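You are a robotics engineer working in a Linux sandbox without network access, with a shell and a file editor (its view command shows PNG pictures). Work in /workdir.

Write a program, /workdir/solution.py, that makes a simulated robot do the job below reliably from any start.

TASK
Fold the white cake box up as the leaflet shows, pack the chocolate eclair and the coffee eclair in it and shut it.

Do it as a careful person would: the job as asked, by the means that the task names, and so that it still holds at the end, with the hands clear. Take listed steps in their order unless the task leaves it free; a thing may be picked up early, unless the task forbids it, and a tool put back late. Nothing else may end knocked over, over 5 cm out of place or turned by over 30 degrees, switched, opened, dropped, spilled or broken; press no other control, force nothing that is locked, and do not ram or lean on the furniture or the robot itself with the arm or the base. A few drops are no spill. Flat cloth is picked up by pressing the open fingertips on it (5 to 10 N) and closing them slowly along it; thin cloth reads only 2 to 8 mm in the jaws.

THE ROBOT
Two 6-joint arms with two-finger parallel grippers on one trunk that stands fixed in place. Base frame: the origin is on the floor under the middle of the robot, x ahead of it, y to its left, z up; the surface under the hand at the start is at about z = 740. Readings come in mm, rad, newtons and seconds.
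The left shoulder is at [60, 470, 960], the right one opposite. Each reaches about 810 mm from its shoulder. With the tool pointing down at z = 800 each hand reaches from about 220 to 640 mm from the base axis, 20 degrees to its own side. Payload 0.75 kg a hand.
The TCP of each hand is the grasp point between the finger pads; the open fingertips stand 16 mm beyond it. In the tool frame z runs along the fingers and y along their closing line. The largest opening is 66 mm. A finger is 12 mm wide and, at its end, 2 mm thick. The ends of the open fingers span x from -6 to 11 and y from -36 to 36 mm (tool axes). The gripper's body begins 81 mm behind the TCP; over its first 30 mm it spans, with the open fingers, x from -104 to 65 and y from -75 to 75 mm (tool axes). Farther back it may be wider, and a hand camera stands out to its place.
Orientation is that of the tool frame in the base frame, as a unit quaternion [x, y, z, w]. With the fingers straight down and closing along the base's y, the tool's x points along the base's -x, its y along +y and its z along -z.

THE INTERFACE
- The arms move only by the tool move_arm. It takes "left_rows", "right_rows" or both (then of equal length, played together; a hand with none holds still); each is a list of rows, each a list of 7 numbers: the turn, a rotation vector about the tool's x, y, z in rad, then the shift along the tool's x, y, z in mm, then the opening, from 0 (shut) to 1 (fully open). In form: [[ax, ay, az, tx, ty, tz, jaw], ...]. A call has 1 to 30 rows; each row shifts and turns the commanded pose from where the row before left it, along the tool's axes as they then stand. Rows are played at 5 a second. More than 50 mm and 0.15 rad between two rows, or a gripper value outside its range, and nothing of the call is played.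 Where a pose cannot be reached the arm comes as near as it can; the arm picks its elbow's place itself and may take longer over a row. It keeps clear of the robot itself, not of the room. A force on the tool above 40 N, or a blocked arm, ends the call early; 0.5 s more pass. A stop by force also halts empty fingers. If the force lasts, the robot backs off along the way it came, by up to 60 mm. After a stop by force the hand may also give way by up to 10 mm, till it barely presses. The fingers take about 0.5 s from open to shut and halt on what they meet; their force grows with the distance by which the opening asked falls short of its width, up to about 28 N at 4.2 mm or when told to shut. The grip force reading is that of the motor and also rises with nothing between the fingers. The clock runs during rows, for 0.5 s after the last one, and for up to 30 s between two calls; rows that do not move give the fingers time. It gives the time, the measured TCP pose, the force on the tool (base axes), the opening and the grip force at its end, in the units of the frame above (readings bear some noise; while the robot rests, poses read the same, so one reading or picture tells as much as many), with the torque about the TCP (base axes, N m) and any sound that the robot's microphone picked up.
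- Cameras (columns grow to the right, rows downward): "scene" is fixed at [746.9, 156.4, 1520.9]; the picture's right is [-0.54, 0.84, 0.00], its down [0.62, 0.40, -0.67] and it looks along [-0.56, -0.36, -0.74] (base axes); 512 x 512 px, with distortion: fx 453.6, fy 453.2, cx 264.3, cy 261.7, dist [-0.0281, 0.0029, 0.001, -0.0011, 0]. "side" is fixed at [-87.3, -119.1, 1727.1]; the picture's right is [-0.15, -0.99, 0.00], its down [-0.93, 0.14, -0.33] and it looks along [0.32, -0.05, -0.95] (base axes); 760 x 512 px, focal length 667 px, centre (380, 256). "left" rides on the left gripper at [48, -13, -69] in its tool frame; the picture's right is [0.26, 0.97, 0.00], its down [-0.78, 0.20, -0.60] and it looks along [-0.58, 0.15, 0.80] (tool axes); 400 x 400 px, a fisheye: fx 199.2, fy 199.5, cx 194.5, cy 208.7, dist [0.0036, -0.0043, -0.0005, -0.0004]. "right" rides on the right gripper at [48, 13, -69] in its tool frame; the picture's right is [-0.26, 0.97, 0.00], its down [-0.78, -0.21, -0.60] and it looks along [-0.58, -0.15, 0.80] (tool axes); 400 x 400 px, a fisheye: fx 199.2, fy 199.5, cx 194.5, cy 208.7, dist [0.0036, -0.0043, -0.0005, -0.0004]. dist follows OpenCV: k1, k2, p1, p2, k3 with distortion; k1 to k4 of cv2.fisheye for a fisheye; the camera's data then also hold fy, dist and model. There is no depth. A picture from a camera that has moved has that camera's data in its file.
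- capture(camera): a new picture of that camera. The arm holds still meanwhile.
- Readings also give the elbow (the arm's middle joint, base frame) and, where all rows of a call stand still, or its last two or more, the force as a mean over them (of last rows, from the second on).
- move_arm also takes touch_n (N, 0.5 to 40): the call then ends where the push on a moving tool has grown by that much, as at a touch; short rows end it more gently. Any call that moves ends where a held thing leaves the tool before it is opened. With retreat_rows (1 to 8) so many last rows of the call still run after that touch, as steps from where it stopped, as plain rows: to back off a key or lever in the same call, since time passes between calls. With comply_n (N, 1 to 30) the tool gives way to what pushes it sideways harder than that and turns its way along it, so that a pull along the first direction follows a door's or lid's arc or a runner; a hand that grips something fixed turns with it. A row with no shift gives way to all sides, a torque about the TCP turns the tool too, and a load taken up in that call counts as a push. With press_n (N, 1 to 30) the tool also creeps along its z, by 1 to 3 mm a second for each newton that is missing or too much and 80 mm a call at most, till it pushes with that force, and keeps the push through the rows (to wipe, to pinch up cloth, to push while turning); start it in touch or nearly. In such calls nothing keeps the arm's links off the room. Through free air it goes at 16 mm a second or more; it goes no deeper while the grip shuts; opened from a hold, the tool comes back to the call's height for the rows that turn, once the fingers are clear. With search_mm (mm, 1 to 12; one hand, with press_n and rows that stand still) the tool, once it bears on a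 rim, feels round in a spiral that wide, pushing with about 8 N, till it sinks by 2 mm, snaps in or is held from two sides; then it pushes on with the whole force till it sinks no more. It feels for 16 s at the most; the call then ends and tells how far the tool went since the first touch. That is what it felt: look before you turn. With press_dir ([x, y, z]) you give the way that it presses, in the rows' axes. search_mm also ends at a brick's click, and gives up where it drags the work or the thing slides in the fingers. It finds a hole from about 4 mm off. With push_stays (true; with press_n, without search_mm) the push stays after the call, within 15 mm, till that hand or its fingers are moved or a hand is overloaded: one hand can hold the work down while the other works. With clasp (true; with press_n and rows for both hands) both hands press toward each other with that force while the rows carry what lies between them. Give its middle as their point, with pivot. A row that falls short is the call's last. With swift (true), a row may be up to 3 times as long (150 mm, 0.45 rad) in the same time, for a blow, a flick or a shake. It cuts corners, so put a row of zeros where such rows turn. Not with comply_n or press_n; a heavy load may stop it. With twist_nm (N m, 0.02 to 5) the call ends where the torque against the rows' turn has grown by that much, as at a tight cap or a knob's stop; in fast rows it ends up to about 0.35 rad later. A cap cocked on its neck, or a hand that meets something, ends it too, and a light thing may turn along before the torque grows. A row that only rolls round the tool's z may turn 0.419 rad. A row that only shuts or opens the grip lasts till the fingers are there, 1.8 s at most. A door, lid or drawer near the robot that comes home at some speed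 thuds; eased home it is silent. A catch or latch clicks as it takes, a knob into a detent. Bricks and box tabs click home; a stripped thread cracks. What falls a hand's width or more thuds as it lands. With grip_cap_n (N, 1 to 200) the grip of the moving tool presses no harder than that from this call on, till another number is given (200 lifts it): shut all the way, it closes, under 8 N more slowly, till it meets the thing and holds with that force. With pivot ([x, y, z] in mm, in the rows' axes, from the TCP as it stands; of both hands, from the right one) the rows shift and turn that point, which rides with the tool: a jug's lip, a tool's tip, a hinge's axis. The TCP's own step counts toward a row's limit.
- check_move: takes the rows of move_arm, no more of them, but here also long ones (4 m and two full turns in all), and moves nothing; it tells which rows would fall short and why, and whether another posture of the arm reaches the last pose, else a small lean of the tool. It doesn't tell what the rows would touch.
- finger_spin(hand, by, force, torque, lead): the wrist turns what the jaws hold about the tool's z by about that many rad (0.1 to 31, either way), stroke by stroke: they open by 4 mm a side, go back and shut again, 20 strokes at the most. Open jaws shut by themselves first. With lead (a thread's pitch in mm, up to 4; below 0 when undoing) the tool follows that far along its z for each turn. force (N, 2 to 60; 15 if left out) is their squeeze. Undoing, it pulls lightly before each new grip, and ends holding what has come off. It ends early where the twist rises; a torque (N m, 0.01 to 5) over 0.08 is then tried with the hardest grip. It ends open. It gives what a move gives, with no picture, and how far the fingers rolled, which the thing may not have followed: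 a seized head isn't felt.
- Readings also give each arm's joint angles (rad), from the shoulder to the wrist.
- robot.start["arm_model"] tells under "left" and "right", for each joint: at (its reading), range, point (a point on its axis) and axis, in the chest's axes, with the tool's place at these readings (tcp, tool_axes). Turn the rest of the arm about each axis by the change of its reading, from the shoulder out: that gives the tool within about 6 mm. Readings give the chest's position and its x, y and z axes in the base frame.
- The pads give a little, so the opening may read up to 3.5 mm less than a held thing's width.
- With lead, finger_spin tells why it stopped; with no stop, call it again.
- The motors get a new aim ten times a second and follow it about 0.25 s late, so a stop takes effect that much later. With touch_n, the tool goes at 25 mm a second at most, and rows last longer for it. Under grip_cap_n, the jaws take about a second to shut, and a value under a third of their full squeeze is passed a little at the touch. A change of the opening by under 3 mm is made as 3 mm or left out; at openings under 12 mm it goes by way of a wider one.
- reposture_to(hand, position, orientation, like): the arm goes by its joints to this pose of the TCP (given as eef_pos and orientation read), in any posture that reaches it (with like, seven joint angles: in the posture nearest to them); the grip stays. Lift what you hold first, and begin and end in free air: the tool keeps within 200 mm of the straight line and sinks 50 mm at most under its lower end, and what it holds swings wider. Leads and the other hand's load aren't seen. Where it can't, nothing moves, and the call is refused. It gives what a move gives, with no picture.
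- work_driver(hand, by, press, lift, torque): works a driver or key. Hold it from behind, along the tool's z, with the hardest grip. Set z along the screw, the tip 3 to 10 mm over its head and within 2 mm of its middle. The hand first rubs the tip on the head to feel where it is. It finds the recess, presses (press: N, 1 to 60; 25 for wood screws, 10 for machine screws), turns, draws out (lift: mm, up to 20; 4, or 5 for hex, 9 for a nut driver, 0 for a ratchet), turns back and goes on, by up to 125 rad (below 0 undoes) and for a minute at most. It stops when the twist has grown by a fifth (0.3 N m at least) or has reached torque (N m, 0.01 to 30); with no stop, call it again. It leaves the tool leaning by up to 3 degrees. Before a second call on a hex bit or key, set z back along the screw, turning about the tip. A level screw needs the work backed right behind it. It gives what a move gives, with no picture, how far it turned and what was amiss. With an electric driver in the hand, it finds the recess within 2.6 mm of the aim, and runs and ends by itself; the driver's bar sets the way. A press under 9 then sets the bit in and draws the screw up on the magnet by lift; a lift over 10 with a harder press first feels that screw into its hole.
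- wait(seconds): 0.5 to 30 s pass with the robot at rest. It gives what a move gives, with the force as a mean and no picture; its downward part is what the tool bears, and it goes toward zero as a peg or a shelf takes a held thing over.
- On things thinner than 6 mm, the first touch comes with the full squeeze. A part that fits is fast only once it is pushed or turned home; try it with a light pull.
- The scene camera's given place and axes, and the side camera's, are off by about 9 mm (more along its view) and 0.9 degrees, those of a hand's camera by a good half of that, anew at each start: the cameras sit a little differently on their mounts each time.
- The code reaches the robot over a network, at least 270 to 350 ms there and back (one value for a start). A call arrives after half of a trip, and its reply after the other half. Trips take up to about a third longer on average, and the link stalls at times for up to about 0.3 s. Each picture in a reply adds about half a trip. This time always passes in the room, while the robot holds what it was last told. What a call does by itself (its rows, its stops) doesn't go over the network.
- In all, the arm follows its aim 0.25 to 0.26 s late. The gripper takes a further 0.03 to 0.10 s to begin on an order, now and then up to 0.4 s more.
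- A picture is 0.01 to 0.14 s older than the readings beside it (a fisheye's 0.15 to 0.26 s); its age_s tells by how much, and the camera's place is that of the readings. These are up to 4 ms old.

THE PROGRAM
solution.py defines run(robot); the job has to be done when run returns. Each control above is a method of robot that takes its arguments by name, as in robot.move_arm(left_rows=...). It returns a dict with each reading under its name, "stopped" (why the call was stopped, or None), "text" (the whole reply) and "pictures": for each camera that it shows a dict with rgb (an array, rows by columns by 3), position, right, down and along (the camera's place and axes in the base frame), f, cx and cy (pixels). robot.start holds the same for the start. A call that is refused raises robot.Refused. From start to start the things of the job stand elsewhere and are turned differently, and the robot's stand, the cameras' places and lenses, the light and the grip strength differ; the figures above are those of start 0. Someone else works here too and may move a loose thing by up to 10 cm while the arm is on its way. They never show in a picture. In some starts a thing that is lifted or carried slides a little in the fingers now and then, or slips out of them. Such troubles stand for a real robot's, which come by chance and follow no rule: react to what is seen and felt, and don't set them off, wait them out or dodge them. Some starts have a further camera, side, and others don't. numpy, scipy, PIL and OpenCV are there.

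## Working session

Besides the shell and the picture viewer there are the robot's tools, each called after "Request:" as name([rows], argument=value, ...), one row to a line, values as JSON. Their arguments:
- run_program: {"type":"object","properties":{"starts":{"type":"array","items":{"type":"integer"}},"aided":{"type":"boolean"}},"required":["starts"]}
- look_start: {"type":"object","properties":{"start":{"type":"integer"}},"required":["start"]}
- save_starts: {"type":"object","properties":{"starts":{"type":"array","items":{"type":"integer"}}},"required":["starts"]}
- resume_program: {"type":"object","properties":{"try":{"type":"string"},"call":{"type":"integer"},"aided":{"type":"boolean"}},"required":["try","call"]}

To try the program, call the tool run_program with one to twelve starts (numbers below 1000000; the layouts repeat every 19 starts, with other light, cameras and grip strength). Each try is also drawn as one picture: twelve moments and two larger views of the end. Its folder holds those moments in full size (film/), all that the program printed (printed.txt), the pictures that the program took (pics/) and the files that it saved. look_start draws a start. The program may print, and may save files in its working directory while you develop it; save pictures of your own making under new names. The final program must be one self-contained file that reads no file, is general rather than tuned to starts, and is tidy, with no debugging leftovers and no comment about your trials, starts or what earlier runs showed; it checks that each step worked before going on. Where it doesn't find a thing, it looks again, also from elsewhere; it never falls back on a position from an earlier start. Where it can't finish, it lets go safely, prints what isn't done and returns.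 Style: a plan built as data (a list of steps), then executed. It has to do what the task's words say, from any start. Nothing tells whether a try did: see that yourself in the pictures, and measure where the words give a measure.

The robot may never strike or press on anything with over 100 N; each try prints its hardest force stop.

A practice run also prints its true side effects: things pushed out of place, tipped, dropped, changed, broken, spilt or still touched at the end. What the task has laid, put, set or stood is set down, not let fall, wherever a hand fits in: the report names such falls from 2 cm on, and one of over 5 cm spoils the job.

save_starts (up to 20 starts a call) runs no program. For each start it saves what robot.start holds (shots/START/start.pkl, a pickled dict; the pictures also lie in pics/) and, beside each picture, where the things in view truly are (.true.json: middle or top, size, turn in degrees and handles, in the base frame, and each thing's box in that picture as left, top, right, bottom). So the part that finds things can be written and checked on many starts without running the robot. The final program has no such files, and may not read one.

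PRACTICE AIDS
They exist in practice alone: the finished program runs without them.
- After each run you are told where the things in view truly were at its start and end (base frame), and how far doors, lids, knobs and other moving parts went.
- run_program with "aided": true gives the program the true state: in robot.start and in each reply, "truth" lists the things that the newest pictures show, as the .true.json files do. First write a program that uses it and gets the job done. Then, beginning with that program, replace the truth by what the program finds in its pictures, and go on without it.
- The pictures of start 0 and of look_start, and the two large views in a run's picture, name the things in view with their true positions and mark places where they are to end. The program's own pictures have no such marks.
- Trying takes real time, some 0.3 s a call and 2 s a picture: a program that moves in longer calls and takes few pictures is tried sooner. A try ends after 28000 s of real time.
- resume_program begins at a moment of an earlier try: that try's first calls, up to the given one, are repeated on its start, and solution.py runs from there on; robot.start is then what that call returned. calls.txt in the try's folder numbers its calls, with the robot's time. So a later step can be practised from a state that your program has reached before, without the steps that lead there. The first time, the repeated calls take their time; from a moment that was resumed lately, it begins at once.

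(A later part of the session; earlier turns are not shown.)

```bash
cd /workdir; pip list 2>/dev/null | head -40; cat > dev/kin.py <<'E'
import numpy as np
import cv2
from scipy.spatial.transform import Rotation, Slerp

TABLE = 740.0
SHOULDER = {"left": np.array([60.0, 470.0, 960.0]), "right": np.array([60.0, -470.0, 960.0])}
MIRROR = {"left": np.array([-1, 1, 1, -1, 1, -1.0]), "right": np.ones(6)}
Q_LOW = np.array([-3.054, -1.815, 0.035, -3.054, -1.833, -3.054])
Q_HIGH = np.array([3.054, 1.222, 3.107, 3.054, 2.199, 3.054])
X, Y, Z = np.eye(3)


def rot(vector):
    return cv2.Rodrigues(np.asarray(vector, float))[0]


def rotvec(matrix):
    return Rotation.from_matrix(matrix).as_rotvec()


def pose(R=np.eye(3), p=(0, 0, 0)):
    T = np.eye(4)
    T[:3, :3], T[:3, 3] = R, p
    return T


def inv(T):
    return pose(T[:3, :3].T, -T[:3, :3].T @ T[:3, 3])


def apply(T, points):
    return np.asarray(points, float) @ T[:3, :3].T + T[:3, 3]


def unit(v):
    v = np.asarray(v, float)
    return v / np.linalg.norm(v)


FLANGE = rot(Y * np.pi / 2)


def chain(hand, q):
    """Tool pose, and the points and axes of the six joints."""
    q = np.asarray(q) * MIRROR[hand]
    R1 = rot(Z * q[0])
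    R2 = R1 @ rot(Y * q[1])
    R3 = R2 @ rot(Y * (q[2] - np.pi / 2))
    R4 = R3 @ rot(X * q[3])
    R5 = R4 @ rot(Y * q[4])
    R6 = R5 @ rot(X * q[5])
    shoulder = SHOULDER[hand]
    elbow = shoulder + R2 @ [60, 0, 300]
    wrist = elbow + R3 @ [300, 0, 0]
    points = np.array([shoulder, shoulder, elbow, wrist, wrist, wrist])
    axes = np.array([Z, R1[:, 1], R1[:, 1], R3[:, 0], R4[:, 1], R5[:, 0]]) * MIRROR[hand][:, None]
    return pose(R6 @ FLANGE, wrist + R5 @ [199.7, 0, 0]), points, axes


def forward(hand, q):
    return chain(hand, q)[0]


def jacobian(hand, q):
    T, points, axes = chain(hand, q)
    return np.vstack([np.cross(axes, T[:3, 3] - points).T, axes.T])


def inverse(hand, T):
    """Elbow-up joint angles for a tool pose, or None where it is out of reach."""
    w = T[:3, 3] - 199.7 * T[:3, 2] - SHOULDER[hand]
    yaw = np.arctan2(w[1], w[0])
    r = np.hypot(w[0], w[1])
    d = np.hypot(r, w[2])
    upper, bend = np.hypot(60, 300), np.arctan2(60, 300)
    if d > upper + 299.5:
        return None
    lift = np.arccos((upper ** 2 + d ** 2 - 300 ** 2) / (2 * upper * d))
    knee = np.arccos((upper ** 2 + 300 ** 2 - d ** 2) / (2 * upper * 300))
    q2 = np.pi / 2 - np.arctan2(w[2], r) - lift - bend
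    q3 = np.pi - knee + bend
    M = (rot(Z * yaw) @ rot(Y * (q2 + q3 - np.pi / 2))).T @ T[:3, :3] @ FLANGE.T
    q = np.array([yaw, q2, q3, np.arctan2(M[1, 0], -M[2, 0]), np.arccos(np.clip(M[0, 0], -1, 1)),
                  np.arctan2(M[0, 1], M[0, 2])]) * MIRROR[hand]
    return q if np.all(q > Q_LOW) and np.all(q < Q_HIGH) else None
E
cat > dev/arm0.py <<'E'

import pickle, time, builtins
LOG = []
DOWN = np.diag([-1.0, 1.0, -1.0])

def down(yaw_deg=0, lean=(0, 0)):
    """tool pointing down, turned by yaw, then leaned: lean = horizontal direction the fingers point to, length in degrees"""
    R = rot(Z * np.radians(yaw_deg)) @ DOWN
    l = np.radians(np.array([lean[0], lean[1], 0.0]))
    return rot(np.cross(l, Z)) @ R

class Bot:
    def __init__(s, robot, cmd=None):
        s.robot = robot
        s.r = robot.start
        if 'left_eef_pos' not in s.r: s.r = robot.wait(seconds=0.5)
        s.cmd = {h: s.meas(h) for h in ('left', 'right')} if cmd is None else cmd
        s.jaw = {h: min(1.0, max(0.0, s.r[h + '_grip_width'] / 66)) for h in ('left', 'right')}
        s.truth = {}
        s.note(s.r)
    def note(s, r):
        for t in r.get('truth') or []:
            s.truth[t['name'].replace('white cake box ', '')] = t
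    def meas(s, h):
        return pose(Rotation.from_quat(s.r[h + '_orientation']).as_matrix(), s.r[h + '_eef_pos'])
    def q(s, h):
        return np.delete(np.array(s.r[h + '_joint angles']), 2)
    def play(s, paths, **kw):
        """paths: hand -> list of (T, jaw), one per row"""
        n = max(len(p) for p in paths.values())
        for i in range(0, n, 30):
            args = {}
            for h, p in paths.items():
                p = (p + [p[-1]] * (n - len(p)))[i:i + 30]
                rows = []
                for T, j in p:
                    D = inv(s.cmd[h]) @ T
                    rows.append([float(x) for x in (*rotvec(D[:3, :3]), *D[:3, 3], j)])
                    s.cmd[h], s.jaw[h] = T, j
                args[h + '_rows'] = rows
            r = s.robot.move_arm(**args, **kw)
            s.r = {**s.r, **r}
            s.note(r)
            LOG.append(dict(kind='move', r={k: v for k, v in r.items() if k != 'pictures'}, cmd=dict(s.cmd), jaw=dict(s.jaw), kw=kw))
            if r['stopped']:
                print('STOP', r['stopped'])
                for h in paths: s.cmd[h] = s.meas(h)
                return r
        return r
    def line(s, h, way, step=40, turn=0.13, still=2):
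        T0, j0 = s.cmd[h], s.jaw[h]
        out = []
        for w in way:
            T1, j1 = w if isinstance(w, tuple) else (w, j0)
            rv = rotvec(T0[:3, :3].T @ T1[:3, :3])
            dp = T1[:3, 3] - T0[:3, 3]
            n = max(1, int(np.ceil(max(np.linalg.norm(rv) / turn, np.linalg.norm(dp) / step, abs(j1 - j0) / 0.4))))
            for k in range(1, n + 1):
                T = pose(T0[:3, :3] @ rot(rv * k / n), T0[:3, 3] + dp * k / n)
                if inverse(h, T) is None: print('UNREACHABLE', h, T[:3, 3].round())
                out.append((T, j0 + (j1 - j0) * k / n))
            T0, j0 = T1, j1
        return out + [out[-1]] * still
    def go(s, h, *way, step=40, turn=0.13, still=2, **kw):
        return s.play({h: s.line(h, way, step, turn, still)}, **kw)
    def pic(s, cam, tag=''):
        r = s.robot.capture(camera=cam)
        s.note(r)
        p = r['pictures'][cam]
        LOG.append(dict(kind='pic', cam=cam, tag=tag, pic=p, r={k: v for k, v in s.r.items() if k != 'pictures'}, truth=dict(s.truth), cmd=dict(s.cmd)))
        return p
    def box(s):
        b = s.truth['white cake box']
        c = np.array(b['centre'], float)
        a = np.radians(b['yaw'] + 180)
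        return pose(rot(Z * a), [c[0], c[1], TABLE])
    def angles(s):
        return ' '.join(f"{n}={t['now']:.0f}" for n, t in sorted(s.truth.items()) if 'now' in t and abs(t['now']) > 0.4) + f" | box {s.truth['white cake box']['centre']} {s.truth['white cake box']['yaw']} tilt {s.truth['white cake box']['tilt']}"

def run(robot):
    try:
        main(robot)
    finally:
        pickle.dump(LOG, open('log.pkl', 'wb'))
E
cat > dev/e1.py <<'E'
def main(robot):
    b = Bot(robot)
    B = b.box()
    h='right'
    print(forward(h,b.q(h)).round(3), b.meas(h).round(3), forward('left',b.q('left')).round(3), b.meas('left').round(3))
    b.go('left', pose(down(), [300,300,1000]))
    b.pic('scene'); b.pic('side')
    # views of blank
    for u,v,z,yaw,lean in [(40,0,200,0,(-25,0)),(40,-200,200,0,(-25,0)),(40,120,150,0,(-25,0)),(40,-80,260,0,(-30,0)),(-60,100,60,0,(0,0)),(20,100,60,0,(0,0)),(20,-100,60,0,(0,0)),(20,-230,60,0,(0,0)),(-60,-280,60,0,(0,0)),(-60,-100,60,0,(0,0)),
        (0,0,100,90,(0,0)),(0,0,100,90,(0,30)),(0,0,100,45,(30,0)),(0,-50,100,-90,(0,0)),(0,-50,100,-45,(0,-20))]:
        T=B@pose(down(yaw,lean),[u,v,z])
        b.go(h,T); b.pic(h,f'{u},{v},{z},{yaw},{lean}')
    b.go(h,B@pose(down(0),[0,0,100]))
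    for j in (0.5,0.0):
        b.go(h,(b.cmd[h],j),still=4); b.pic(h,f'jaw{j}')
    b.go(h,(B@pose(down(0,(25,0)),[190,90,200]),1.0)); b.pic(h,'leaf')
    b.go(h,(B@pose(down(0,(25,0)),[190,-110,200]),1.0)); b.pic(h,'leaf')
    b.go(h,(B@pose(down(0,(25,0)),[190,-10,170]),1.0)); b.pic(h,'leaf')
E
cat dev/kin.py dev/arm0.py dev/e1.py > solution.py; python3 - <<'E'
import sys; sys.path.insert(0,'/workdir/dev')
from kin import *
for h,q in (('left',[1.087,0.492,0.866,0.002,1.799,1.082]),('right',[0.726, 0.229, 1.391, -0.003, 1.534, 1.302]),('right',[0.7,0.2,1.4,0.5,1.2,-1]),('left',[0.7,0.2,1.4,0.5,1.2,-1])):
    T=forward(h,q); print(T[:3,3],Rotation.from_matrix(T[:3,:3]).as_quat().round(3),inverse(h,T))
E
```

```text
[ 285.13687608   40.69519751 1059.75585157] [ 0.003  1.     0.006 -0.004] [1.087 0.492 0.866 0.002 1.799 1.082]
[ 377.2510817  -189.16419568 1024.10906241] [ 0.284  0.959 -0.006 -0.002] [ 0.726  0.229  1.391 -0.003  1.534  1.302]
[ 374.10389797  -88.76331261 1067.95377786] [ 0.685 -0.667 -0.215 -0.199] [ 0.7  0.2  1.4  0.5  1.2 -1. ]
[ 374.10389797   88.76331261 1067.95377786] [ 0.685  0.667 -0.215  0.199] [ 0.7  0.2  1.4  0.5  1.2 -1. ]
```

Request:
run_program(starts=[7], aided=true)

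```text
start 7: the program ran to its end; ended at 67 s after 44 calls; force stops 0; side effects: none; picture: runs/003_start7/film.png
truly, at the start (base frame, mm): white cake box middle [360.0, -211.0, 741.0], turned 177.0 degrees; chocolate eclair middle [443.0, 222.0, 756.0], turned -145.0 degrees; white cake box inside top [360.0, -212.0, 743.0], turned 177.0 degrees; coffee eclair middle [381.0, 179.0, 756.0], turned -145.0 degrees; white cake box right front ear middle [261.0, -92.0, 741.0], turned to -0.0 degrees (shut 90.0, open 0.0); white cake box right side middle [254.0, -204.0, 741.0], turned to 0.0 degrees (shut 90.0, open 0.0); small baking tray middle [412.0, 201.0, 745.0], turned -145.0 degrees; white cake box front wall middle [367.0, -99.0, 741.0], turned to -0.0 degrees (shut 90.0, open 0.0); white cake box wall top middle [369.0, -72.0, 741.0], turned to -0.0 degrees (shut 90.0, open 0.0); white cake box inner wall middle [370.0, -44.0, 741.0], turned to 0.0 degrees (shut 90.0, open 0.0); white cake box right back ear middle [248.0, -315.0, 741.0], turned to 0.0 degrees (shut 90.0, open 0.0); white cake box left front ear middle [473.0, -105.0, 741.0], turned to -0.0 degrees (shut 90.0, open 0.0); white cake box back wall middle [354.0, -322.0, 741.0], turned to -0.0 degrees (shut 90.0, open 0.0); white cake box left side middle [466.0, -217.0, 741.0], turned to 0.0 degrees (shut 90.0, open 0.0); cake box leaflet middle [609.0, -202.0, 873.0], turned -100.0 degrees; white cake box left back ear middle [460.0, -327.0, 741.0], turned to 0.0 degrees (shut 90.0, open 0.0)
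truly, at the end (base frame, mm): white cake box middle [360.0, -211.0, 741.0], turned 177.0 degrees; chocolate eclair middle [443.0, 222.0, 756.0], turned -145.0 degrees; white cake box inside top [360.0, -212.0, 743.0], turned 177.0 degrees; coffee eclair middle [381.0, 179.0, 756.0], turned -145.0 degrees; cake box leaflet middle [609.0, -202.0, 873.0], turned -100.0 degrees; white cake box left side middle [466.0, -217.0, 741.0], turned to 0.0 degrees (shut 90.0, open 0.0); white cake box left back ear middle [460.0, -327.0, 741.0], turned to 0.0 degrees (shut 90.0, open 0.0); white cake box left front ear middle [473.0, -105.0, 741.0], turned to -0.0 degrees (shut 90.0, open 0.0); white cake box back wall middle [354.0, -322.0, 741.0], turned to -0.0 degrees (shut 90.0, open 0.0); white cake box front wall middle [367.0, -99.0, 741.0], turned to -0.0 degrees (shut 90.0, open 0.0); white cake box left lid wing middle [443.0, -436.0, 741.0], turned to 0.0 degrees (shut 90.0, open 0.0); white cake box wall top middle [369.0, -72.0, 741.0], turned to -0.0 degrees (shut 90.0, open 0.0); small baking tray middle [412.0, 201.0, 745.0], turned -145.0 degrees; white cake box inner wall middle [370.0, -44.0, 741.0], turned to 0.0 degrees (shut 90.0, open 0.0); white cake box lid middle [347.0, -427.0, 741.0], turned to 0.0 degrees (shut 90.0, open 0.0); white cake box right side middle [254.0, -204.0, 741.0], turned to 0.0 degrees (shut 90.0, open 0.0)
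truly, parts that move: white cake box right front ear turns from 90 (shut) to 0 (open) degrees: -0 at the start, -0 to -0 on the way, -0 at the end; white cake box right side turns from 90 (shut) to 0 (open) degrees: 0 at the start, 0 to 0 on the way, 0 at the end; white cake box front wall turns from 90 (shut) to 0 (open) degrees: -0 at the start, -0 to -0 on the way, -0 at the end; white cake box wall top turns from 90 (shut) to 0 (open) degrees: -0 at the start, -0 to -0 on the way, -0 at the end; white cake box inner wall turns from 90 (shut) to 0 (open) degrees: 0 at the start, 0 to 0 on the way, 0 at the end; white cake box right back ear turns from 90 (shut) to 0 (open) degrees: 0 at the start, 0 to 0 on the way, 0 at the end; white cake box left front ear turns from 90 (shut) to 0 (open) degrees: -0 at the start, -0 to -0 on the way, -0 at the end; white cake box back wall turns from 90 (shut) to 0 (open) degrees: -0 at the start, -0 to -0 on the way, -0 at the end
[[-1.000000e+00 -3.000000e-03 -8.000000e-03  2.642220e+02]
 [-3.000000e-03  1.000000e+00 -1.300000e-02 -1.180650e+02]
 [ 8.000000e-03 -1.300000e-02 -1.000000e+00  1.067038e+03]
 [ 0.000000e+00  0.000000e+00  0.000000e+00  1.000000e+00]] [[-1.0000e+00 -4.0000e-03 -8.0000e-03  2.6340e+02]
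 [-4.0000e-03  1.0000e+00 -1.2000e-02 -1.1840e+02]
 [ 8.0000e-03 -1.2000e-02 -1.0000e+00  1.0672e+03]
 [ 0.0000e+00  0.0000e+00  0.0000e+00  1.0000e+00]] [[-1.000000e+00  5.000000e-03 -1.200000e-02  3.153170e+02]
 [ 5.000000e-03  1.000000e+00  1.500000e-02  1.592590e+02]
 [ 1.200000e-02  1.500000e-02 -1.000000e+00  1.067377e+03]
 [ 0.000000e+00  0.000000e+00  0.000000e+00  1.000000e+00]] [[-1.0000e+00  4.0000e-03 -1.0000e-02  3.1520e+02]
 [ 4.0000e-03  1.0000e+00  1.2000e-02  1.5920e+02]
 [ 1.0000e-02  1.2000e-02 -1.0000e+00  1.0679e+03]
 [ 0.0000e+00  0.0000e+00  0.0000e+00  1.0000e+00]]
```

```bash
cd /workdir; ls runs/003_start7; cat > dev/mont.py <<'E'
import sys,pickle,glob,cv2,numpy as np
# usage: mont.py run [sel] [cols] [size]
run=glob.glob(f'/workdir/runs/{int(sys.argv[1]):03d}_*')[0]
L=[l for l in pickle.load(open(run+'/log.pkl','rb')) if l['kind']=='pic']
sel=sys.argv[2] if len(sys.argv)>2 else ':'
idx=list(range(len(L)))
idx=eval(f'idx[{sel}]') if ':' in sel else [int(i) for i in sel.split(',')]
cols=int(sys.argv[3]) if len(sys.argv)>3 else 4
S=int(sys.argv[4]) if len(sys.argv)>4 else 400
ims=[]
for i in idx:
    l=L[i]; im=l['pic']['rgb'][:,:,::-1].copy()
    if im.shape[1]>im.shape[0]:
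        m=(im.shape[1]-im.shape[0])//2; im=im[:,m:m+im.shape[0]]
    im=cv2.resize(im,(S,S),interpolation=cv2.INTER_CUBIC if S>im.shape[0] else cv2.INTER_AREA)
    cv2.putText(im,f"{i} {l['cam']} {l['tag']}",(3,14),0,0.45,(0,255,0),1); ims.append(im)
while len(ims)%cols: ims.append(ims[0]*0)
cv2.imwrite('/workdir/v/m.png',np.vstack([np.hstack(ims[i:i+cols]) for i in range(0,len(ims),cols)]))
print(len(L))
E
python3 dev/mont.py 3 2:22 5 380
```

```text
calls.txt
film
film.png
log.pkl
pics
printed.txt
solution.py
22
```

View /workdir/v/m.png

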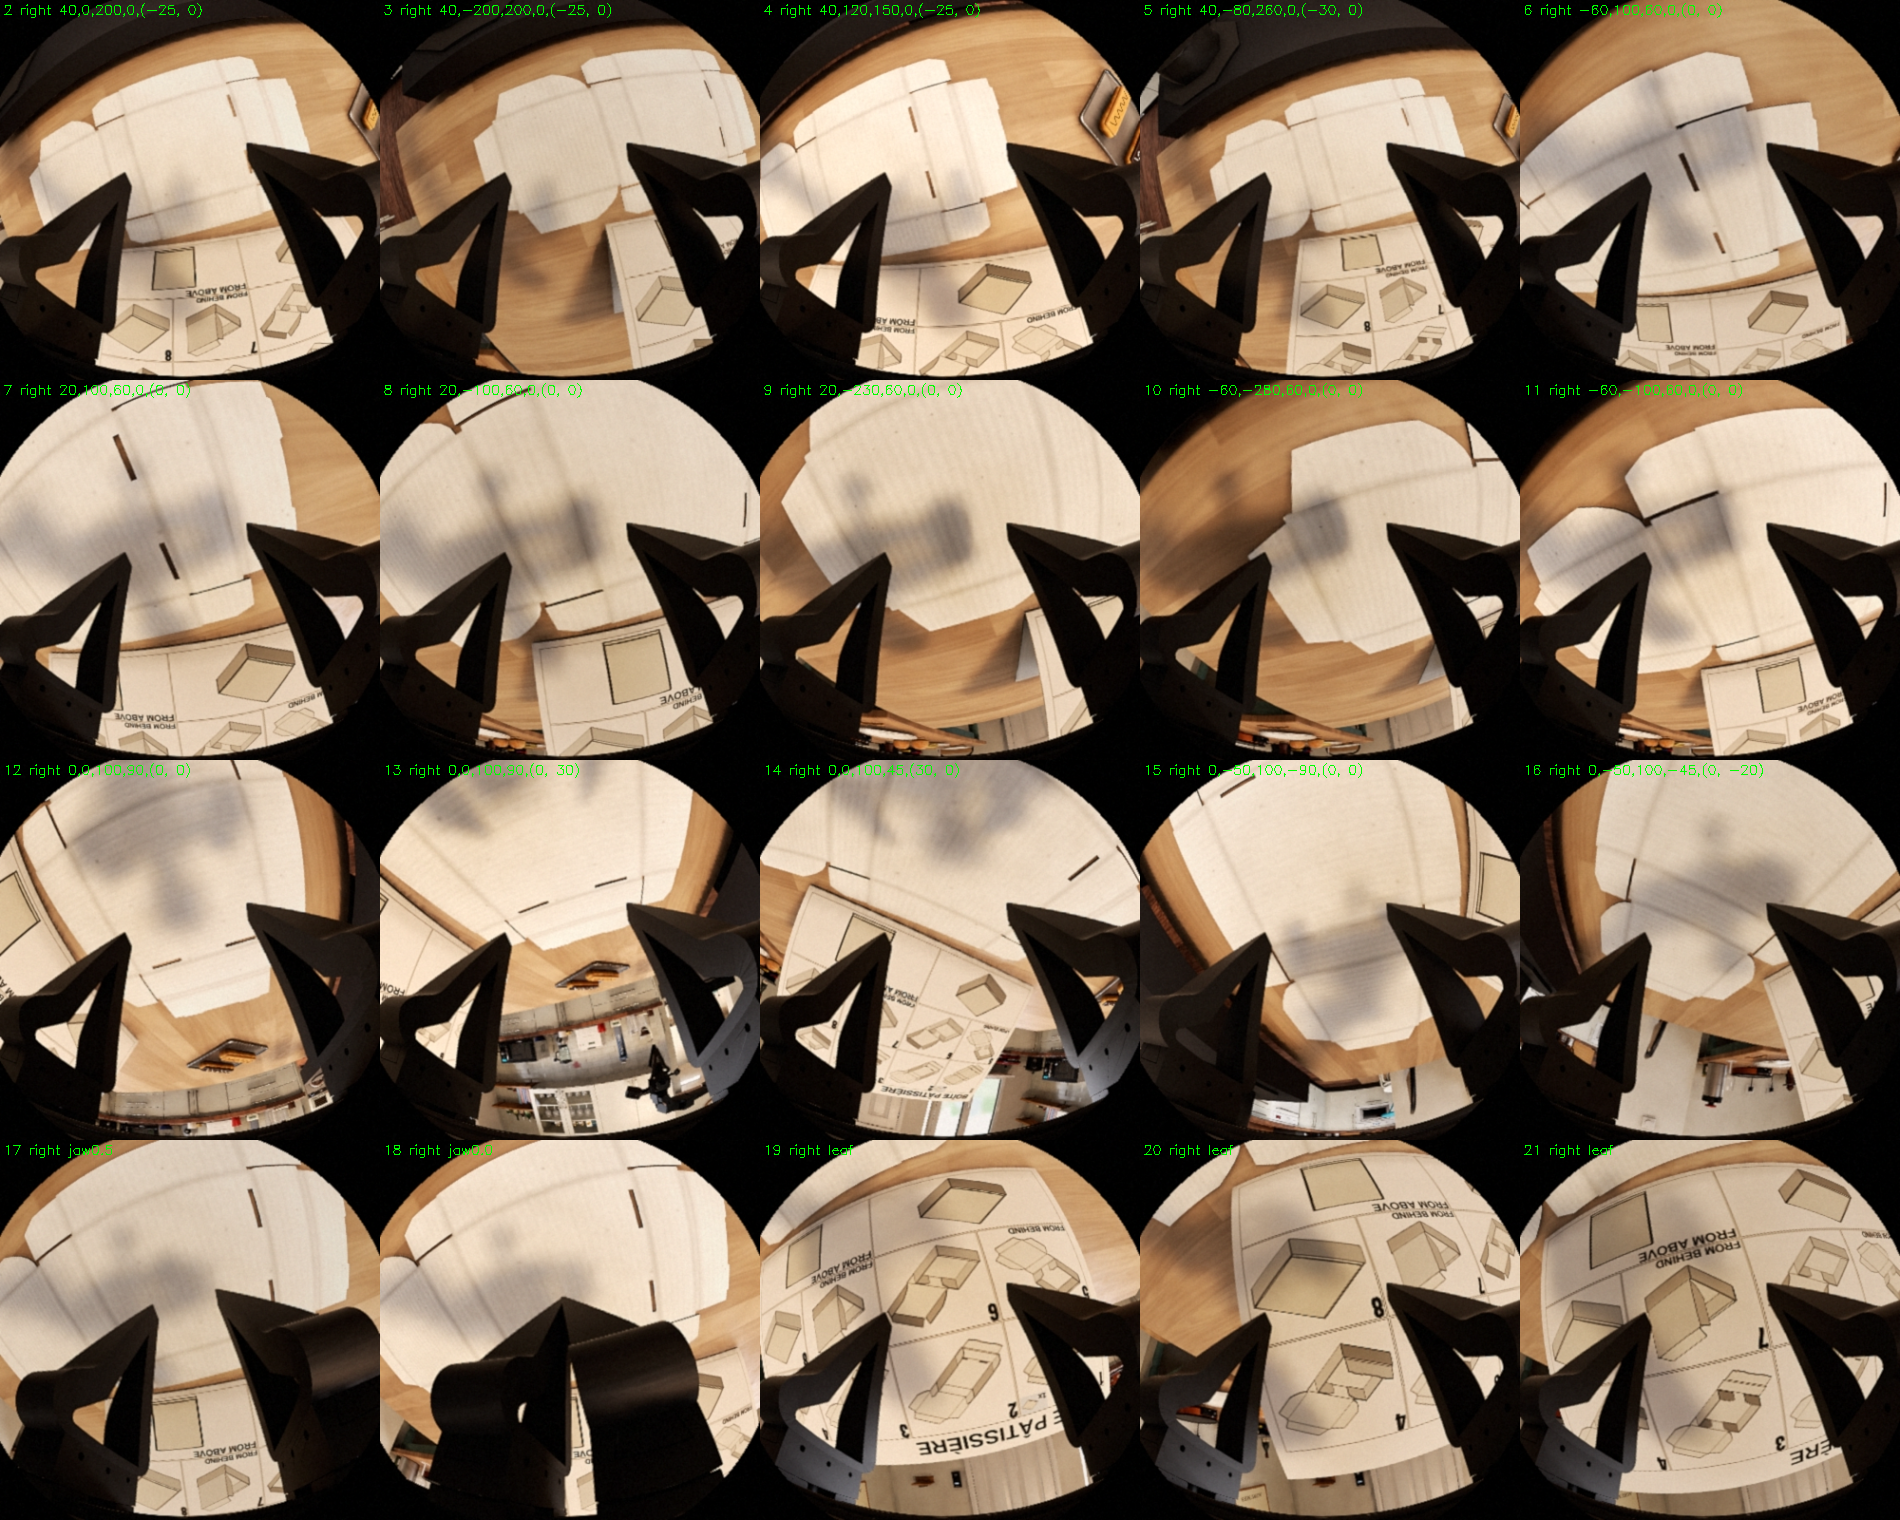

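```bash
cd /workdir; cat > dev/cam.py <<'E'


def camera_pose(picture):
    R = np.array([picture["right"], picture["down"], picture["along"]], float).T
    u, _, vt = np.linalg.svd(R)
    return pose(u @ vt, picture["position"])


def project(picture, points):
    """Pixels of points given in the camera's own frame."""
    x, y, z = np.moveaxis(np.asarray(points, float), -1, 0)
    k = picture.get("dist", np.zeros(5))
    if picture.get("model") == "fisheye":
        r = np.maximum(np.hypot(x, y), 1e-9)
        t = np.arctan2(r, z)
        t2 = np.minimum(t, 1.5) ** 2
        s = t * (1 + t2 * (k[0] + t2 * (k[1] + t2 * (k[2] + t2 * k[3])))) / r
        a, b = x * s, y * s
    else:
        z = np.maximum(z, 1e-3)
        x, y = np.clip(x / z, -1.5, 1.5), np.clip(y / z, -1.5, 1.5)
        r2 = x * x + y * y
        s = 1 + r2 * (k[0] + r2 * (k[1] + r2 * k[4]))
        a = x * s + 2 * k[2] * x * y + k[3] * (r2 + 2 * x * x)
        b = y * s + k[2] * (r2 + 2 * y * y) + 2 * k[3] * x * y
    return np.stack([picture["cx"] + picture["f"] * a, picture["cy"] + picture.get("fy", picture["f"]) * b], -1)


def rays(picture, pixels):
    """Unit rays in the camera's own frame."""
    pixels = np.asarray(pixels, float).reshape(-1, 1, 2)
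    K = np.array([[picture["f"], 0, picture["cx"]], [0, picture.get("fy", picture["f"]), picture["cy"]], [0, 0, 1]])
    k = np.asarray(picture.get("dist", np.zeros(5)), float)
    if picture.get("model") == "fisheye":
        flat = cv2.fisheye.undistortPoints(pixels, K, k)
    else:
        flat = cv2.undistortPoints(pixels, K, k)
    d = np.column_stack([flat.reshape(-1, 2), np.ones(len(flat))])
    return d / np.linalg.norm(d, axis=1, keepdims=True)
E
cat > dev/util.py <<'E'
import pickle,glob,json,sys
exec(open('/workdir/dev/kin.py').read()); exec(open('/workdir/dev/cam.py').read())
np.set_printoptions(suppress=True,linewidth=200,precision=2)
def load(n):
    run=glob.glob(f'/workdir/runs/{n:03d}_*')[0]
    return pickle.load(open(run+'/log.pkl','rb'))
def pics(n): return [l for l in load(n) if l['kind']=='pic']
def truth(s):
    things={}
    for f in glob.glob(f'/workdir/shots/{s}/pics/*.true.json'):
        for t in json.load(open(f))['things']: things[t['name'].replace('white cake box ','')]=t
    return things
def start(s): return pickle.load(open(f'/workdir/shots/{s}/start.pkl','rb'))
def boxpose(t):
    b=t['white cake box']; c=np.array(b['centre'],float); a=np.radians(b['yaw']+180)
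    return pose(rot(Z*a),[c[0],c[1],740])
def rectify(p,T,u0,u1,v0,v1,s=2,z=3):
    # T: box -> camera ; image rows: u decreasing, cols: v decreasing
    U,V=np.meshgrid(np.arange(u1,u0,-1/s),np.arange(v1,v0,-1/s),indexing='ij')
    px=project(p,apply(T,np.stack([U,V,U*0+z],-1))).astype('f4')
    return cv2.remap(p['rgb'][:,:,::-1].copy(),px[...,0],px[...,1],cv2.INTER_CUBIC)
E
python3 - <<'E'
exec(open('/workdir/dev/util.py').read())
ims=[]
for s,c in ((16,'side'),(17,'side')):
    p=start(s)['pictures'][c]; B=boxpose(truth(s))
    im=rectify(p,inv(camera_pose(p))@B,-160,160,-370,230,s=2.5)
    for u in range(-150,151,50): cv2.putText(im,str(u),(0,int((160-u)*2.5)),0,0.4,(255,0,0)); cv2.line(im,(0,int((160-u)*2.5)),(40,int((160-u)*2.5)),(255,0,0))
    for v in range(-350,221,50): cv2.putText(im,str(v),(int((230-v)*2.5),12),0,0.4,(255,0,0)); cv2.line(im,(int((230-v)*2.5),0),(int((230-v)*2.5),40),(255,0,0))
    ims.append(im)
cv2.imwrite('v/m.png',ims[1])
E
```

```text
(no output)
```

View /workdir/v/m.png

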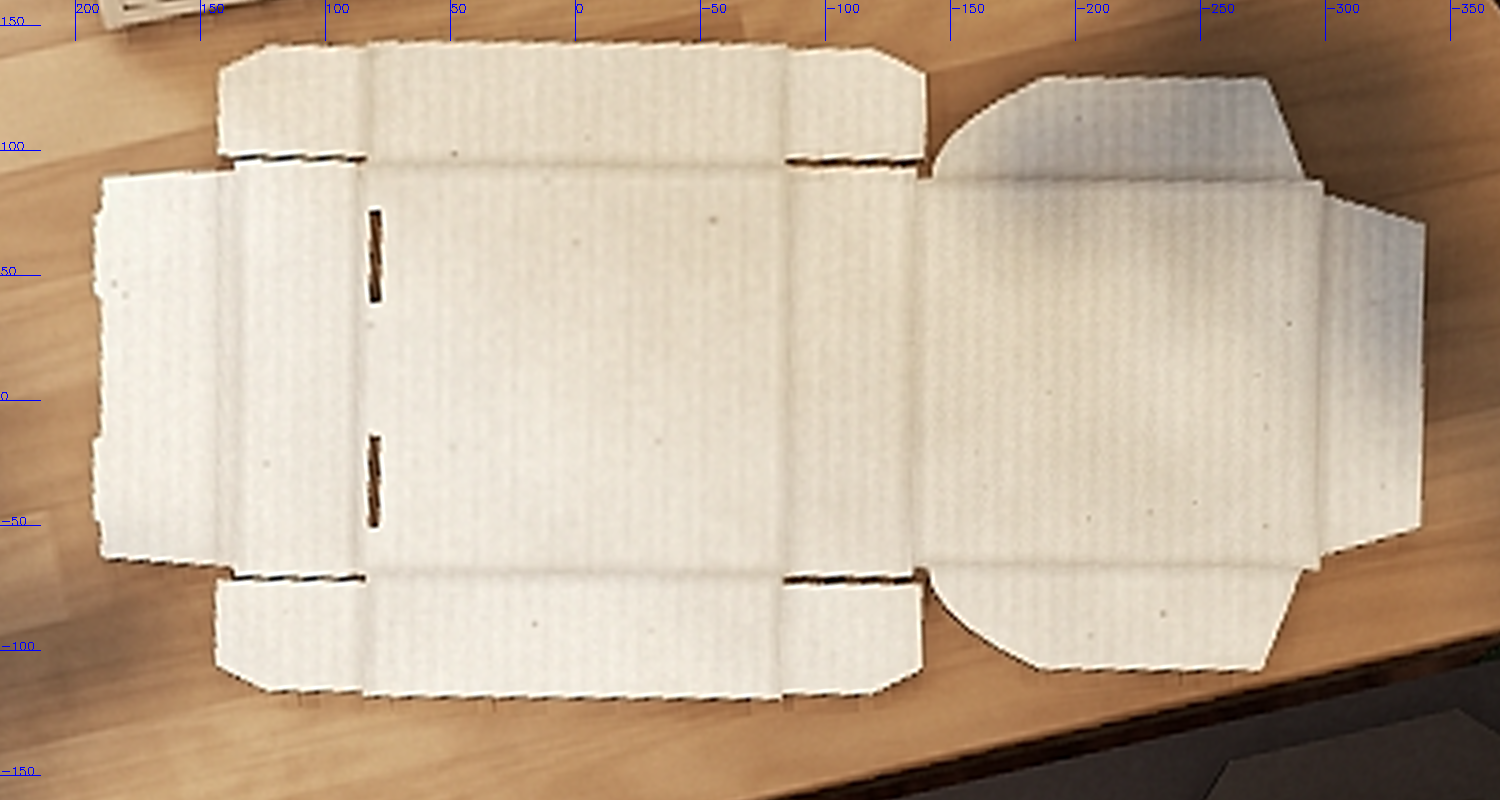

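```bash
cd /workdir; cat > dev/fit0.py <<'E'
from scipy.ndimage import map_coordinates
HALF=[(0,188.5),(27,188.5),(29,192),(61,192),(63,188.5),(76.3,188.5),(79,141),(79,136),(81.5,136),None,
      (84.5,136),(84.5,142),(118,142),(129,122),(129,83.3),(130.5,83.3),(130.5,-83.3),(129,-83.3),(129,-119),(118,-139.5),(84.5,-139.5),None,
      (77,-142),(87,-146),(97,-156),(108,-171),(117,-187),(117,-277),(77,-292),(77,-299),(72,-299),(60,-339),(0,-339),None,
      (27,77),(27,82),(63,82),(63,77),(27,77)]
def samples(half=HALF,step=4):
    P,N=[],[]
    for a,b in zip(half,half[1:]):
        if a is None or b is None: continue
        a,b=np.array(a,float),np.array(b,float); L=np.linalg.norm(b-a)
        if L<6: continue
        d=(b-a)/L; n=np.array([-d[1],d[0]])
        if abs(a[1]-79.5)<3 and a[0]<70: n=-n
        k=max(1,int((L-3)/step))
        for t in (np.arange(k)+.5)/k:
            p=a+d*(1.5+t*(L-3))
            for m in (1,-1): P.append([p[0]*m,p[1],3]); N.append([n[0]*m,n[1],0])
    return np.array(P),np.array(N)
def delta(x): return pose(rot(x[:3]),x[3:])
def fit(p,T,P,N,ranges=(20,12,6,3,3),sig=(0.08,20)):
    rgb=p['rgb'].astype('f4'); g=cv2.GaussianBlur(rgb,(0,0),0.7)
    blue=np.log(g[...,2]+10); red=g[...,0]
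    T0=T.copy()
    for R in ranges:
        c=apply(T,P); px=project(p,c); n=project(p,apply(T,P+N))-px
        t=project(p,apply(T,P+np.cross(Z,N)))-px; t/=np.linalg.norm(t,axis=1,keepdims=True)
        n=n-t*(n*t).sum(1,keepdims=True); n/=np.linalg.norm(n,axis=1,keepdims=True)
        s=np.arange(-R-2,R+2.1,0.5); pp=px[:,None]+n[:,None]*s[None,:,None]
        v=map_coordinates(blue,[pp[...,1],pp[...,0]],order=1); r=map_coordinates(red,[pp[...,1],pp[...,0]],order=1)
        e=v[:,:-4]-v[:,4:]; e=np.where((np.minimum.reduce([r[:,:-4],r[:,4:]])>45)&(v[:,:-4]>np.log(r[:,:-4]+10)-0.35),e,0)
        e=np.minimum(e,0.8)*np.exp(-0.5*(s[2:-2]/R)**2)
        k=np.clip(e.argmax(1),1,e.shape[1]-2); i=np.arange(len(k)); a,b,cc=e[i,k-1],e[i,k],e[i,k+1]
        off=s[2:-2][k]+0.5*np.clip(0.5*(a-cc)/np.minimum(a-2*b+cc,-1e-6),-1,1)
        ok=(b>0.12)&(c[:,2]>0)&(np.hypot(px[:,0]-p['cx'],px[:,1]-p['cy'])<(205 if p.get('model')=='fisheye' else 999))
        tgt=px+n*off[:,None]
        for it in range(4):
            px=project(p,apply(T,P)); res=((tgt-px)*n).sum(1)
            J=np.stack([((project(p,apply(delta(np.eye(6)[j]*(1e-4 if j<3 else 1e-2))@T,P))-px)*n).sum(1)/(1e-4 if j<3 else 1e-2) for j in range(6)],1)
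            w=ok/(1+(res/max(0.5,R/5))**2)**2
            D=T@inv(T0); x0=np.r_[rotvec(D[:3,:3]),D[:3,3]]; pr=np.diag(1/np.repeat(sig,3)**2)*max(1,R/3)**2
            x=np.linalg.solve(J.T@(J*w[:,None])+pr,J.T@(w*res)-pr@x0); T=delta(x)@T
    return T,ok&(np.abs(res)<1.2),res,tgt
def draw(p,T,P,good=None,S=2):
    im=cv2.resize(p['rgb'][:,:,::-1],None,fx=S,fy=S,interpolation=cv2.INTER_CUBIC)
    for i,q in enumerate(project(p,apply(T,P))):
        cv2.circle(im,tuple(((q+.5)*S-.5).round().astype(int)),1,(0,200,0) if good is None or good[i] else (0,0,255),-1)
    return im
E
python3 - <<'E'
exec(open('/workdir/dev/util.py').read()); exec(open('/workdir/dev/fit0.py').read())
P,N=samples(); ims=[]
acc=0;cnt=0
for l in pics(3)[2:19]:
    p=l['pic']; B=boxpose(l['truth']); C=camera_pose(p)
    T,good,res,_=fit(p,inv(C)@B,P,N)
    Ct=B@inv(T); r=l['r']; Tt=pose(Rotation.from_quat(r['right_orientation']).as_matrix(),r['right_eef_pos'])
    E=Ct@inv(C); tcp=apply(E,Tt[:3,3])-Tt[:3,3]
    print(l['tag'].ljust(26),good.sum(),res[good].std().round(2),'rot base',np.degrees(rotvec(E[:3,:3])),'tool',np.degrees(Tt[:3,:3].T@rotvec(E[:3,:3])),'cam',Ct[:3,3]-C[:3,3],'tcp',tcp, np.delete(r['right_joint angles'],2))
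    ims.append(draw(p,T,P,good,1.5))
cv2.imwrite('v/m.png',np.vstack([np.hstack(ims[0:3]),np.hstack([ims[4],ims[8],ims[11]])]))
E
```

```text
40,0,200,0,(-25, 0)        290 0.31 rot base [ 2.02  1.5  -2.71] tool [-2.9   1.6   1.65] cam [ 6.85 -3.34  4.76] tcp [ 4.14 -0.94  4.07] [0.54 0.52 1.3  0.24 1.69 0.58]
40,-200,200,0,(-25, 0)     233 0.36 rot base [ 2.51  0.04 -3.28] tool [-3.69  0.15  1.84] cam [ 4.31 -2.96  1.81] tcp [3.69 0.05 1.37] [0.12 0.29 1.69 0.09 1.61 0.15]
40,120,150,0,(-25, 0)      262 0.39 rot base [ 1.71  2.02 -2.27] tool [-2.43  2.09  1.38] cam [ 6.76 -4.66  5.89] tcp [ 3.37 -2.62  5.14] [0.71 0.87 0.8  0.3  1.78 0.77]
40,-80,260,0,(-30, 0)      273 0.35 rot base [ 2.11  1.05 -2.43] tool [-3.    1.15  1.05] cam [ 6.73 -3.67  3.28] tcp [ 4.77 -0.72  2.85] [0.37 0.42 1.29 0.23 1.91 0.45]
-60,100,60,0,(0, 0)        214 0.34 rot base [ 1.62  1.35 -3.91] tool [-1.55  1.41  3.92] cam [ 2.12 -2.78  5.28] tcp [-0.47 -3.94  3.81] [0.98 0.53 1.71 0.   0.9  1.03]
20,100,60,0,(0, 0)         115 0.33 rot base [ 1.63  1.41 -3.99] tool [-1.55  1.48  3.99] cam [ 3.33 -1.54  4.82] tcp [ 0.58 -2.71  3.29] [0.84 0.66 1.46 0.   1.02 0.89]
20,-100,60,0,(0, 0)        66 0.29 rot base [ 2.02  0.34 -3.96] tool [-2.07  0.44  3.92] cam [ 3.12 -1.28  3.81] tcp [ 1.74 -1.9   3.05] [0.47 0.35 2.08 0.02 0.73 0.51]
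20,-230,60,0,(0, 0)        48 0.3 rot base [-3.32 -3.06 -0.81] tool [ 3.14 -3.24  0.83] cam [-8.71 19.15 -2.91] tcp [-5.23 14.47  0.52] [0.1  0.25 2.25 0.02 0.66 0.13]
-60,-280,60,0,(0, 0)       124 0.33 rot base [ 1.41 -0.6  -4.42] tool [-1.5  -0.6   4.39] cam [5.06 0.14 0.87] tcp [ 4.75 -1.71  1.02] [-0.07  0.06  2.56  0.03  0.54 -0.05]
-60,-100,60,0,(0, 0)       176 0.39 rot base [ 1.78  0.83 -4.3 ] tool [-1.74  0.87  4.31] cam [ 4.15 -1.86  4.43] tcp [ 2.11 -3.12  3.34] [0.61 0.17 2.36 0.02 0.6  0.64]
0,0,100,90,(0, 0)          164 0.2 rot base [ 2.07  2.17 -3.79] tool [-2.26 -1.95  3.8 ] cam [ 0.97 -0.1   2.51] tcp [1.64 1.36 3.71] [ 0.71  0.34  1.88  0.01  0.92 -0.81]
0,0,100,90,(0, 30)         157 0.22 rot base [ 2.43  2.26 -3.72] tool [-0.21 -2.36  4.39] cam [ 2.83 -1.3   4.18] tcp [ 6.42 -0.94  6.73] [ 0.5   0.27  2.14  0.83  0.62 -1.68]
0,0,100,45,(30, 0)         114 0.41 rot base [ 2.67  1.64 -4.06] tool [-1.39  1.07  4.82] cam [-0.61 -4.9   3.77] tcp [-0.26 -8.19  2.67] [ 0.92  0.24  2.17 -0.83  0.58  0.86]
0,-50,100,-90,(0, 0)       171 0.28 rot base [ 1.32  1.18 -3.93] tool [1.26 1.31 3.91] cam [ 2.73 -4.67  4.19] tcp [-1.77 -1.85  3.54] [0.62 0.28 2.   0.01 0.87 2.23]
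0,-50,100,-45,(0, -20)     152 0.32 rot base [ 1.69  0.48 -3.51] tool [0.04 2.39 3.11] cam [ 0.46 -5.14  4.32] tcp [-3.89 -4.74  2.29] [ 0.74  0.4   1.83 -0.25  1.18  1.72]
jaw0.5                     139 0.49 rot base [ 2.    1.17 -3.79] tool [-1.96  1.29  3.76] cam [ 3.05 -2.08  5.24] tcp [ 0.64 -2.59  3.82] [0.72 0.36 1.87 0.01 0.93 0.77]
jaw0.0                     140 0.35 rot base [ 1.96  0.92 -4.14] tool [-1.95  1.04  4.11] cam [ 1.65 -1.38  4.52] tcp [-0.54 -2.23  3.29] [0.72 0.36 1.87 0.01 0.92 0.77]
```

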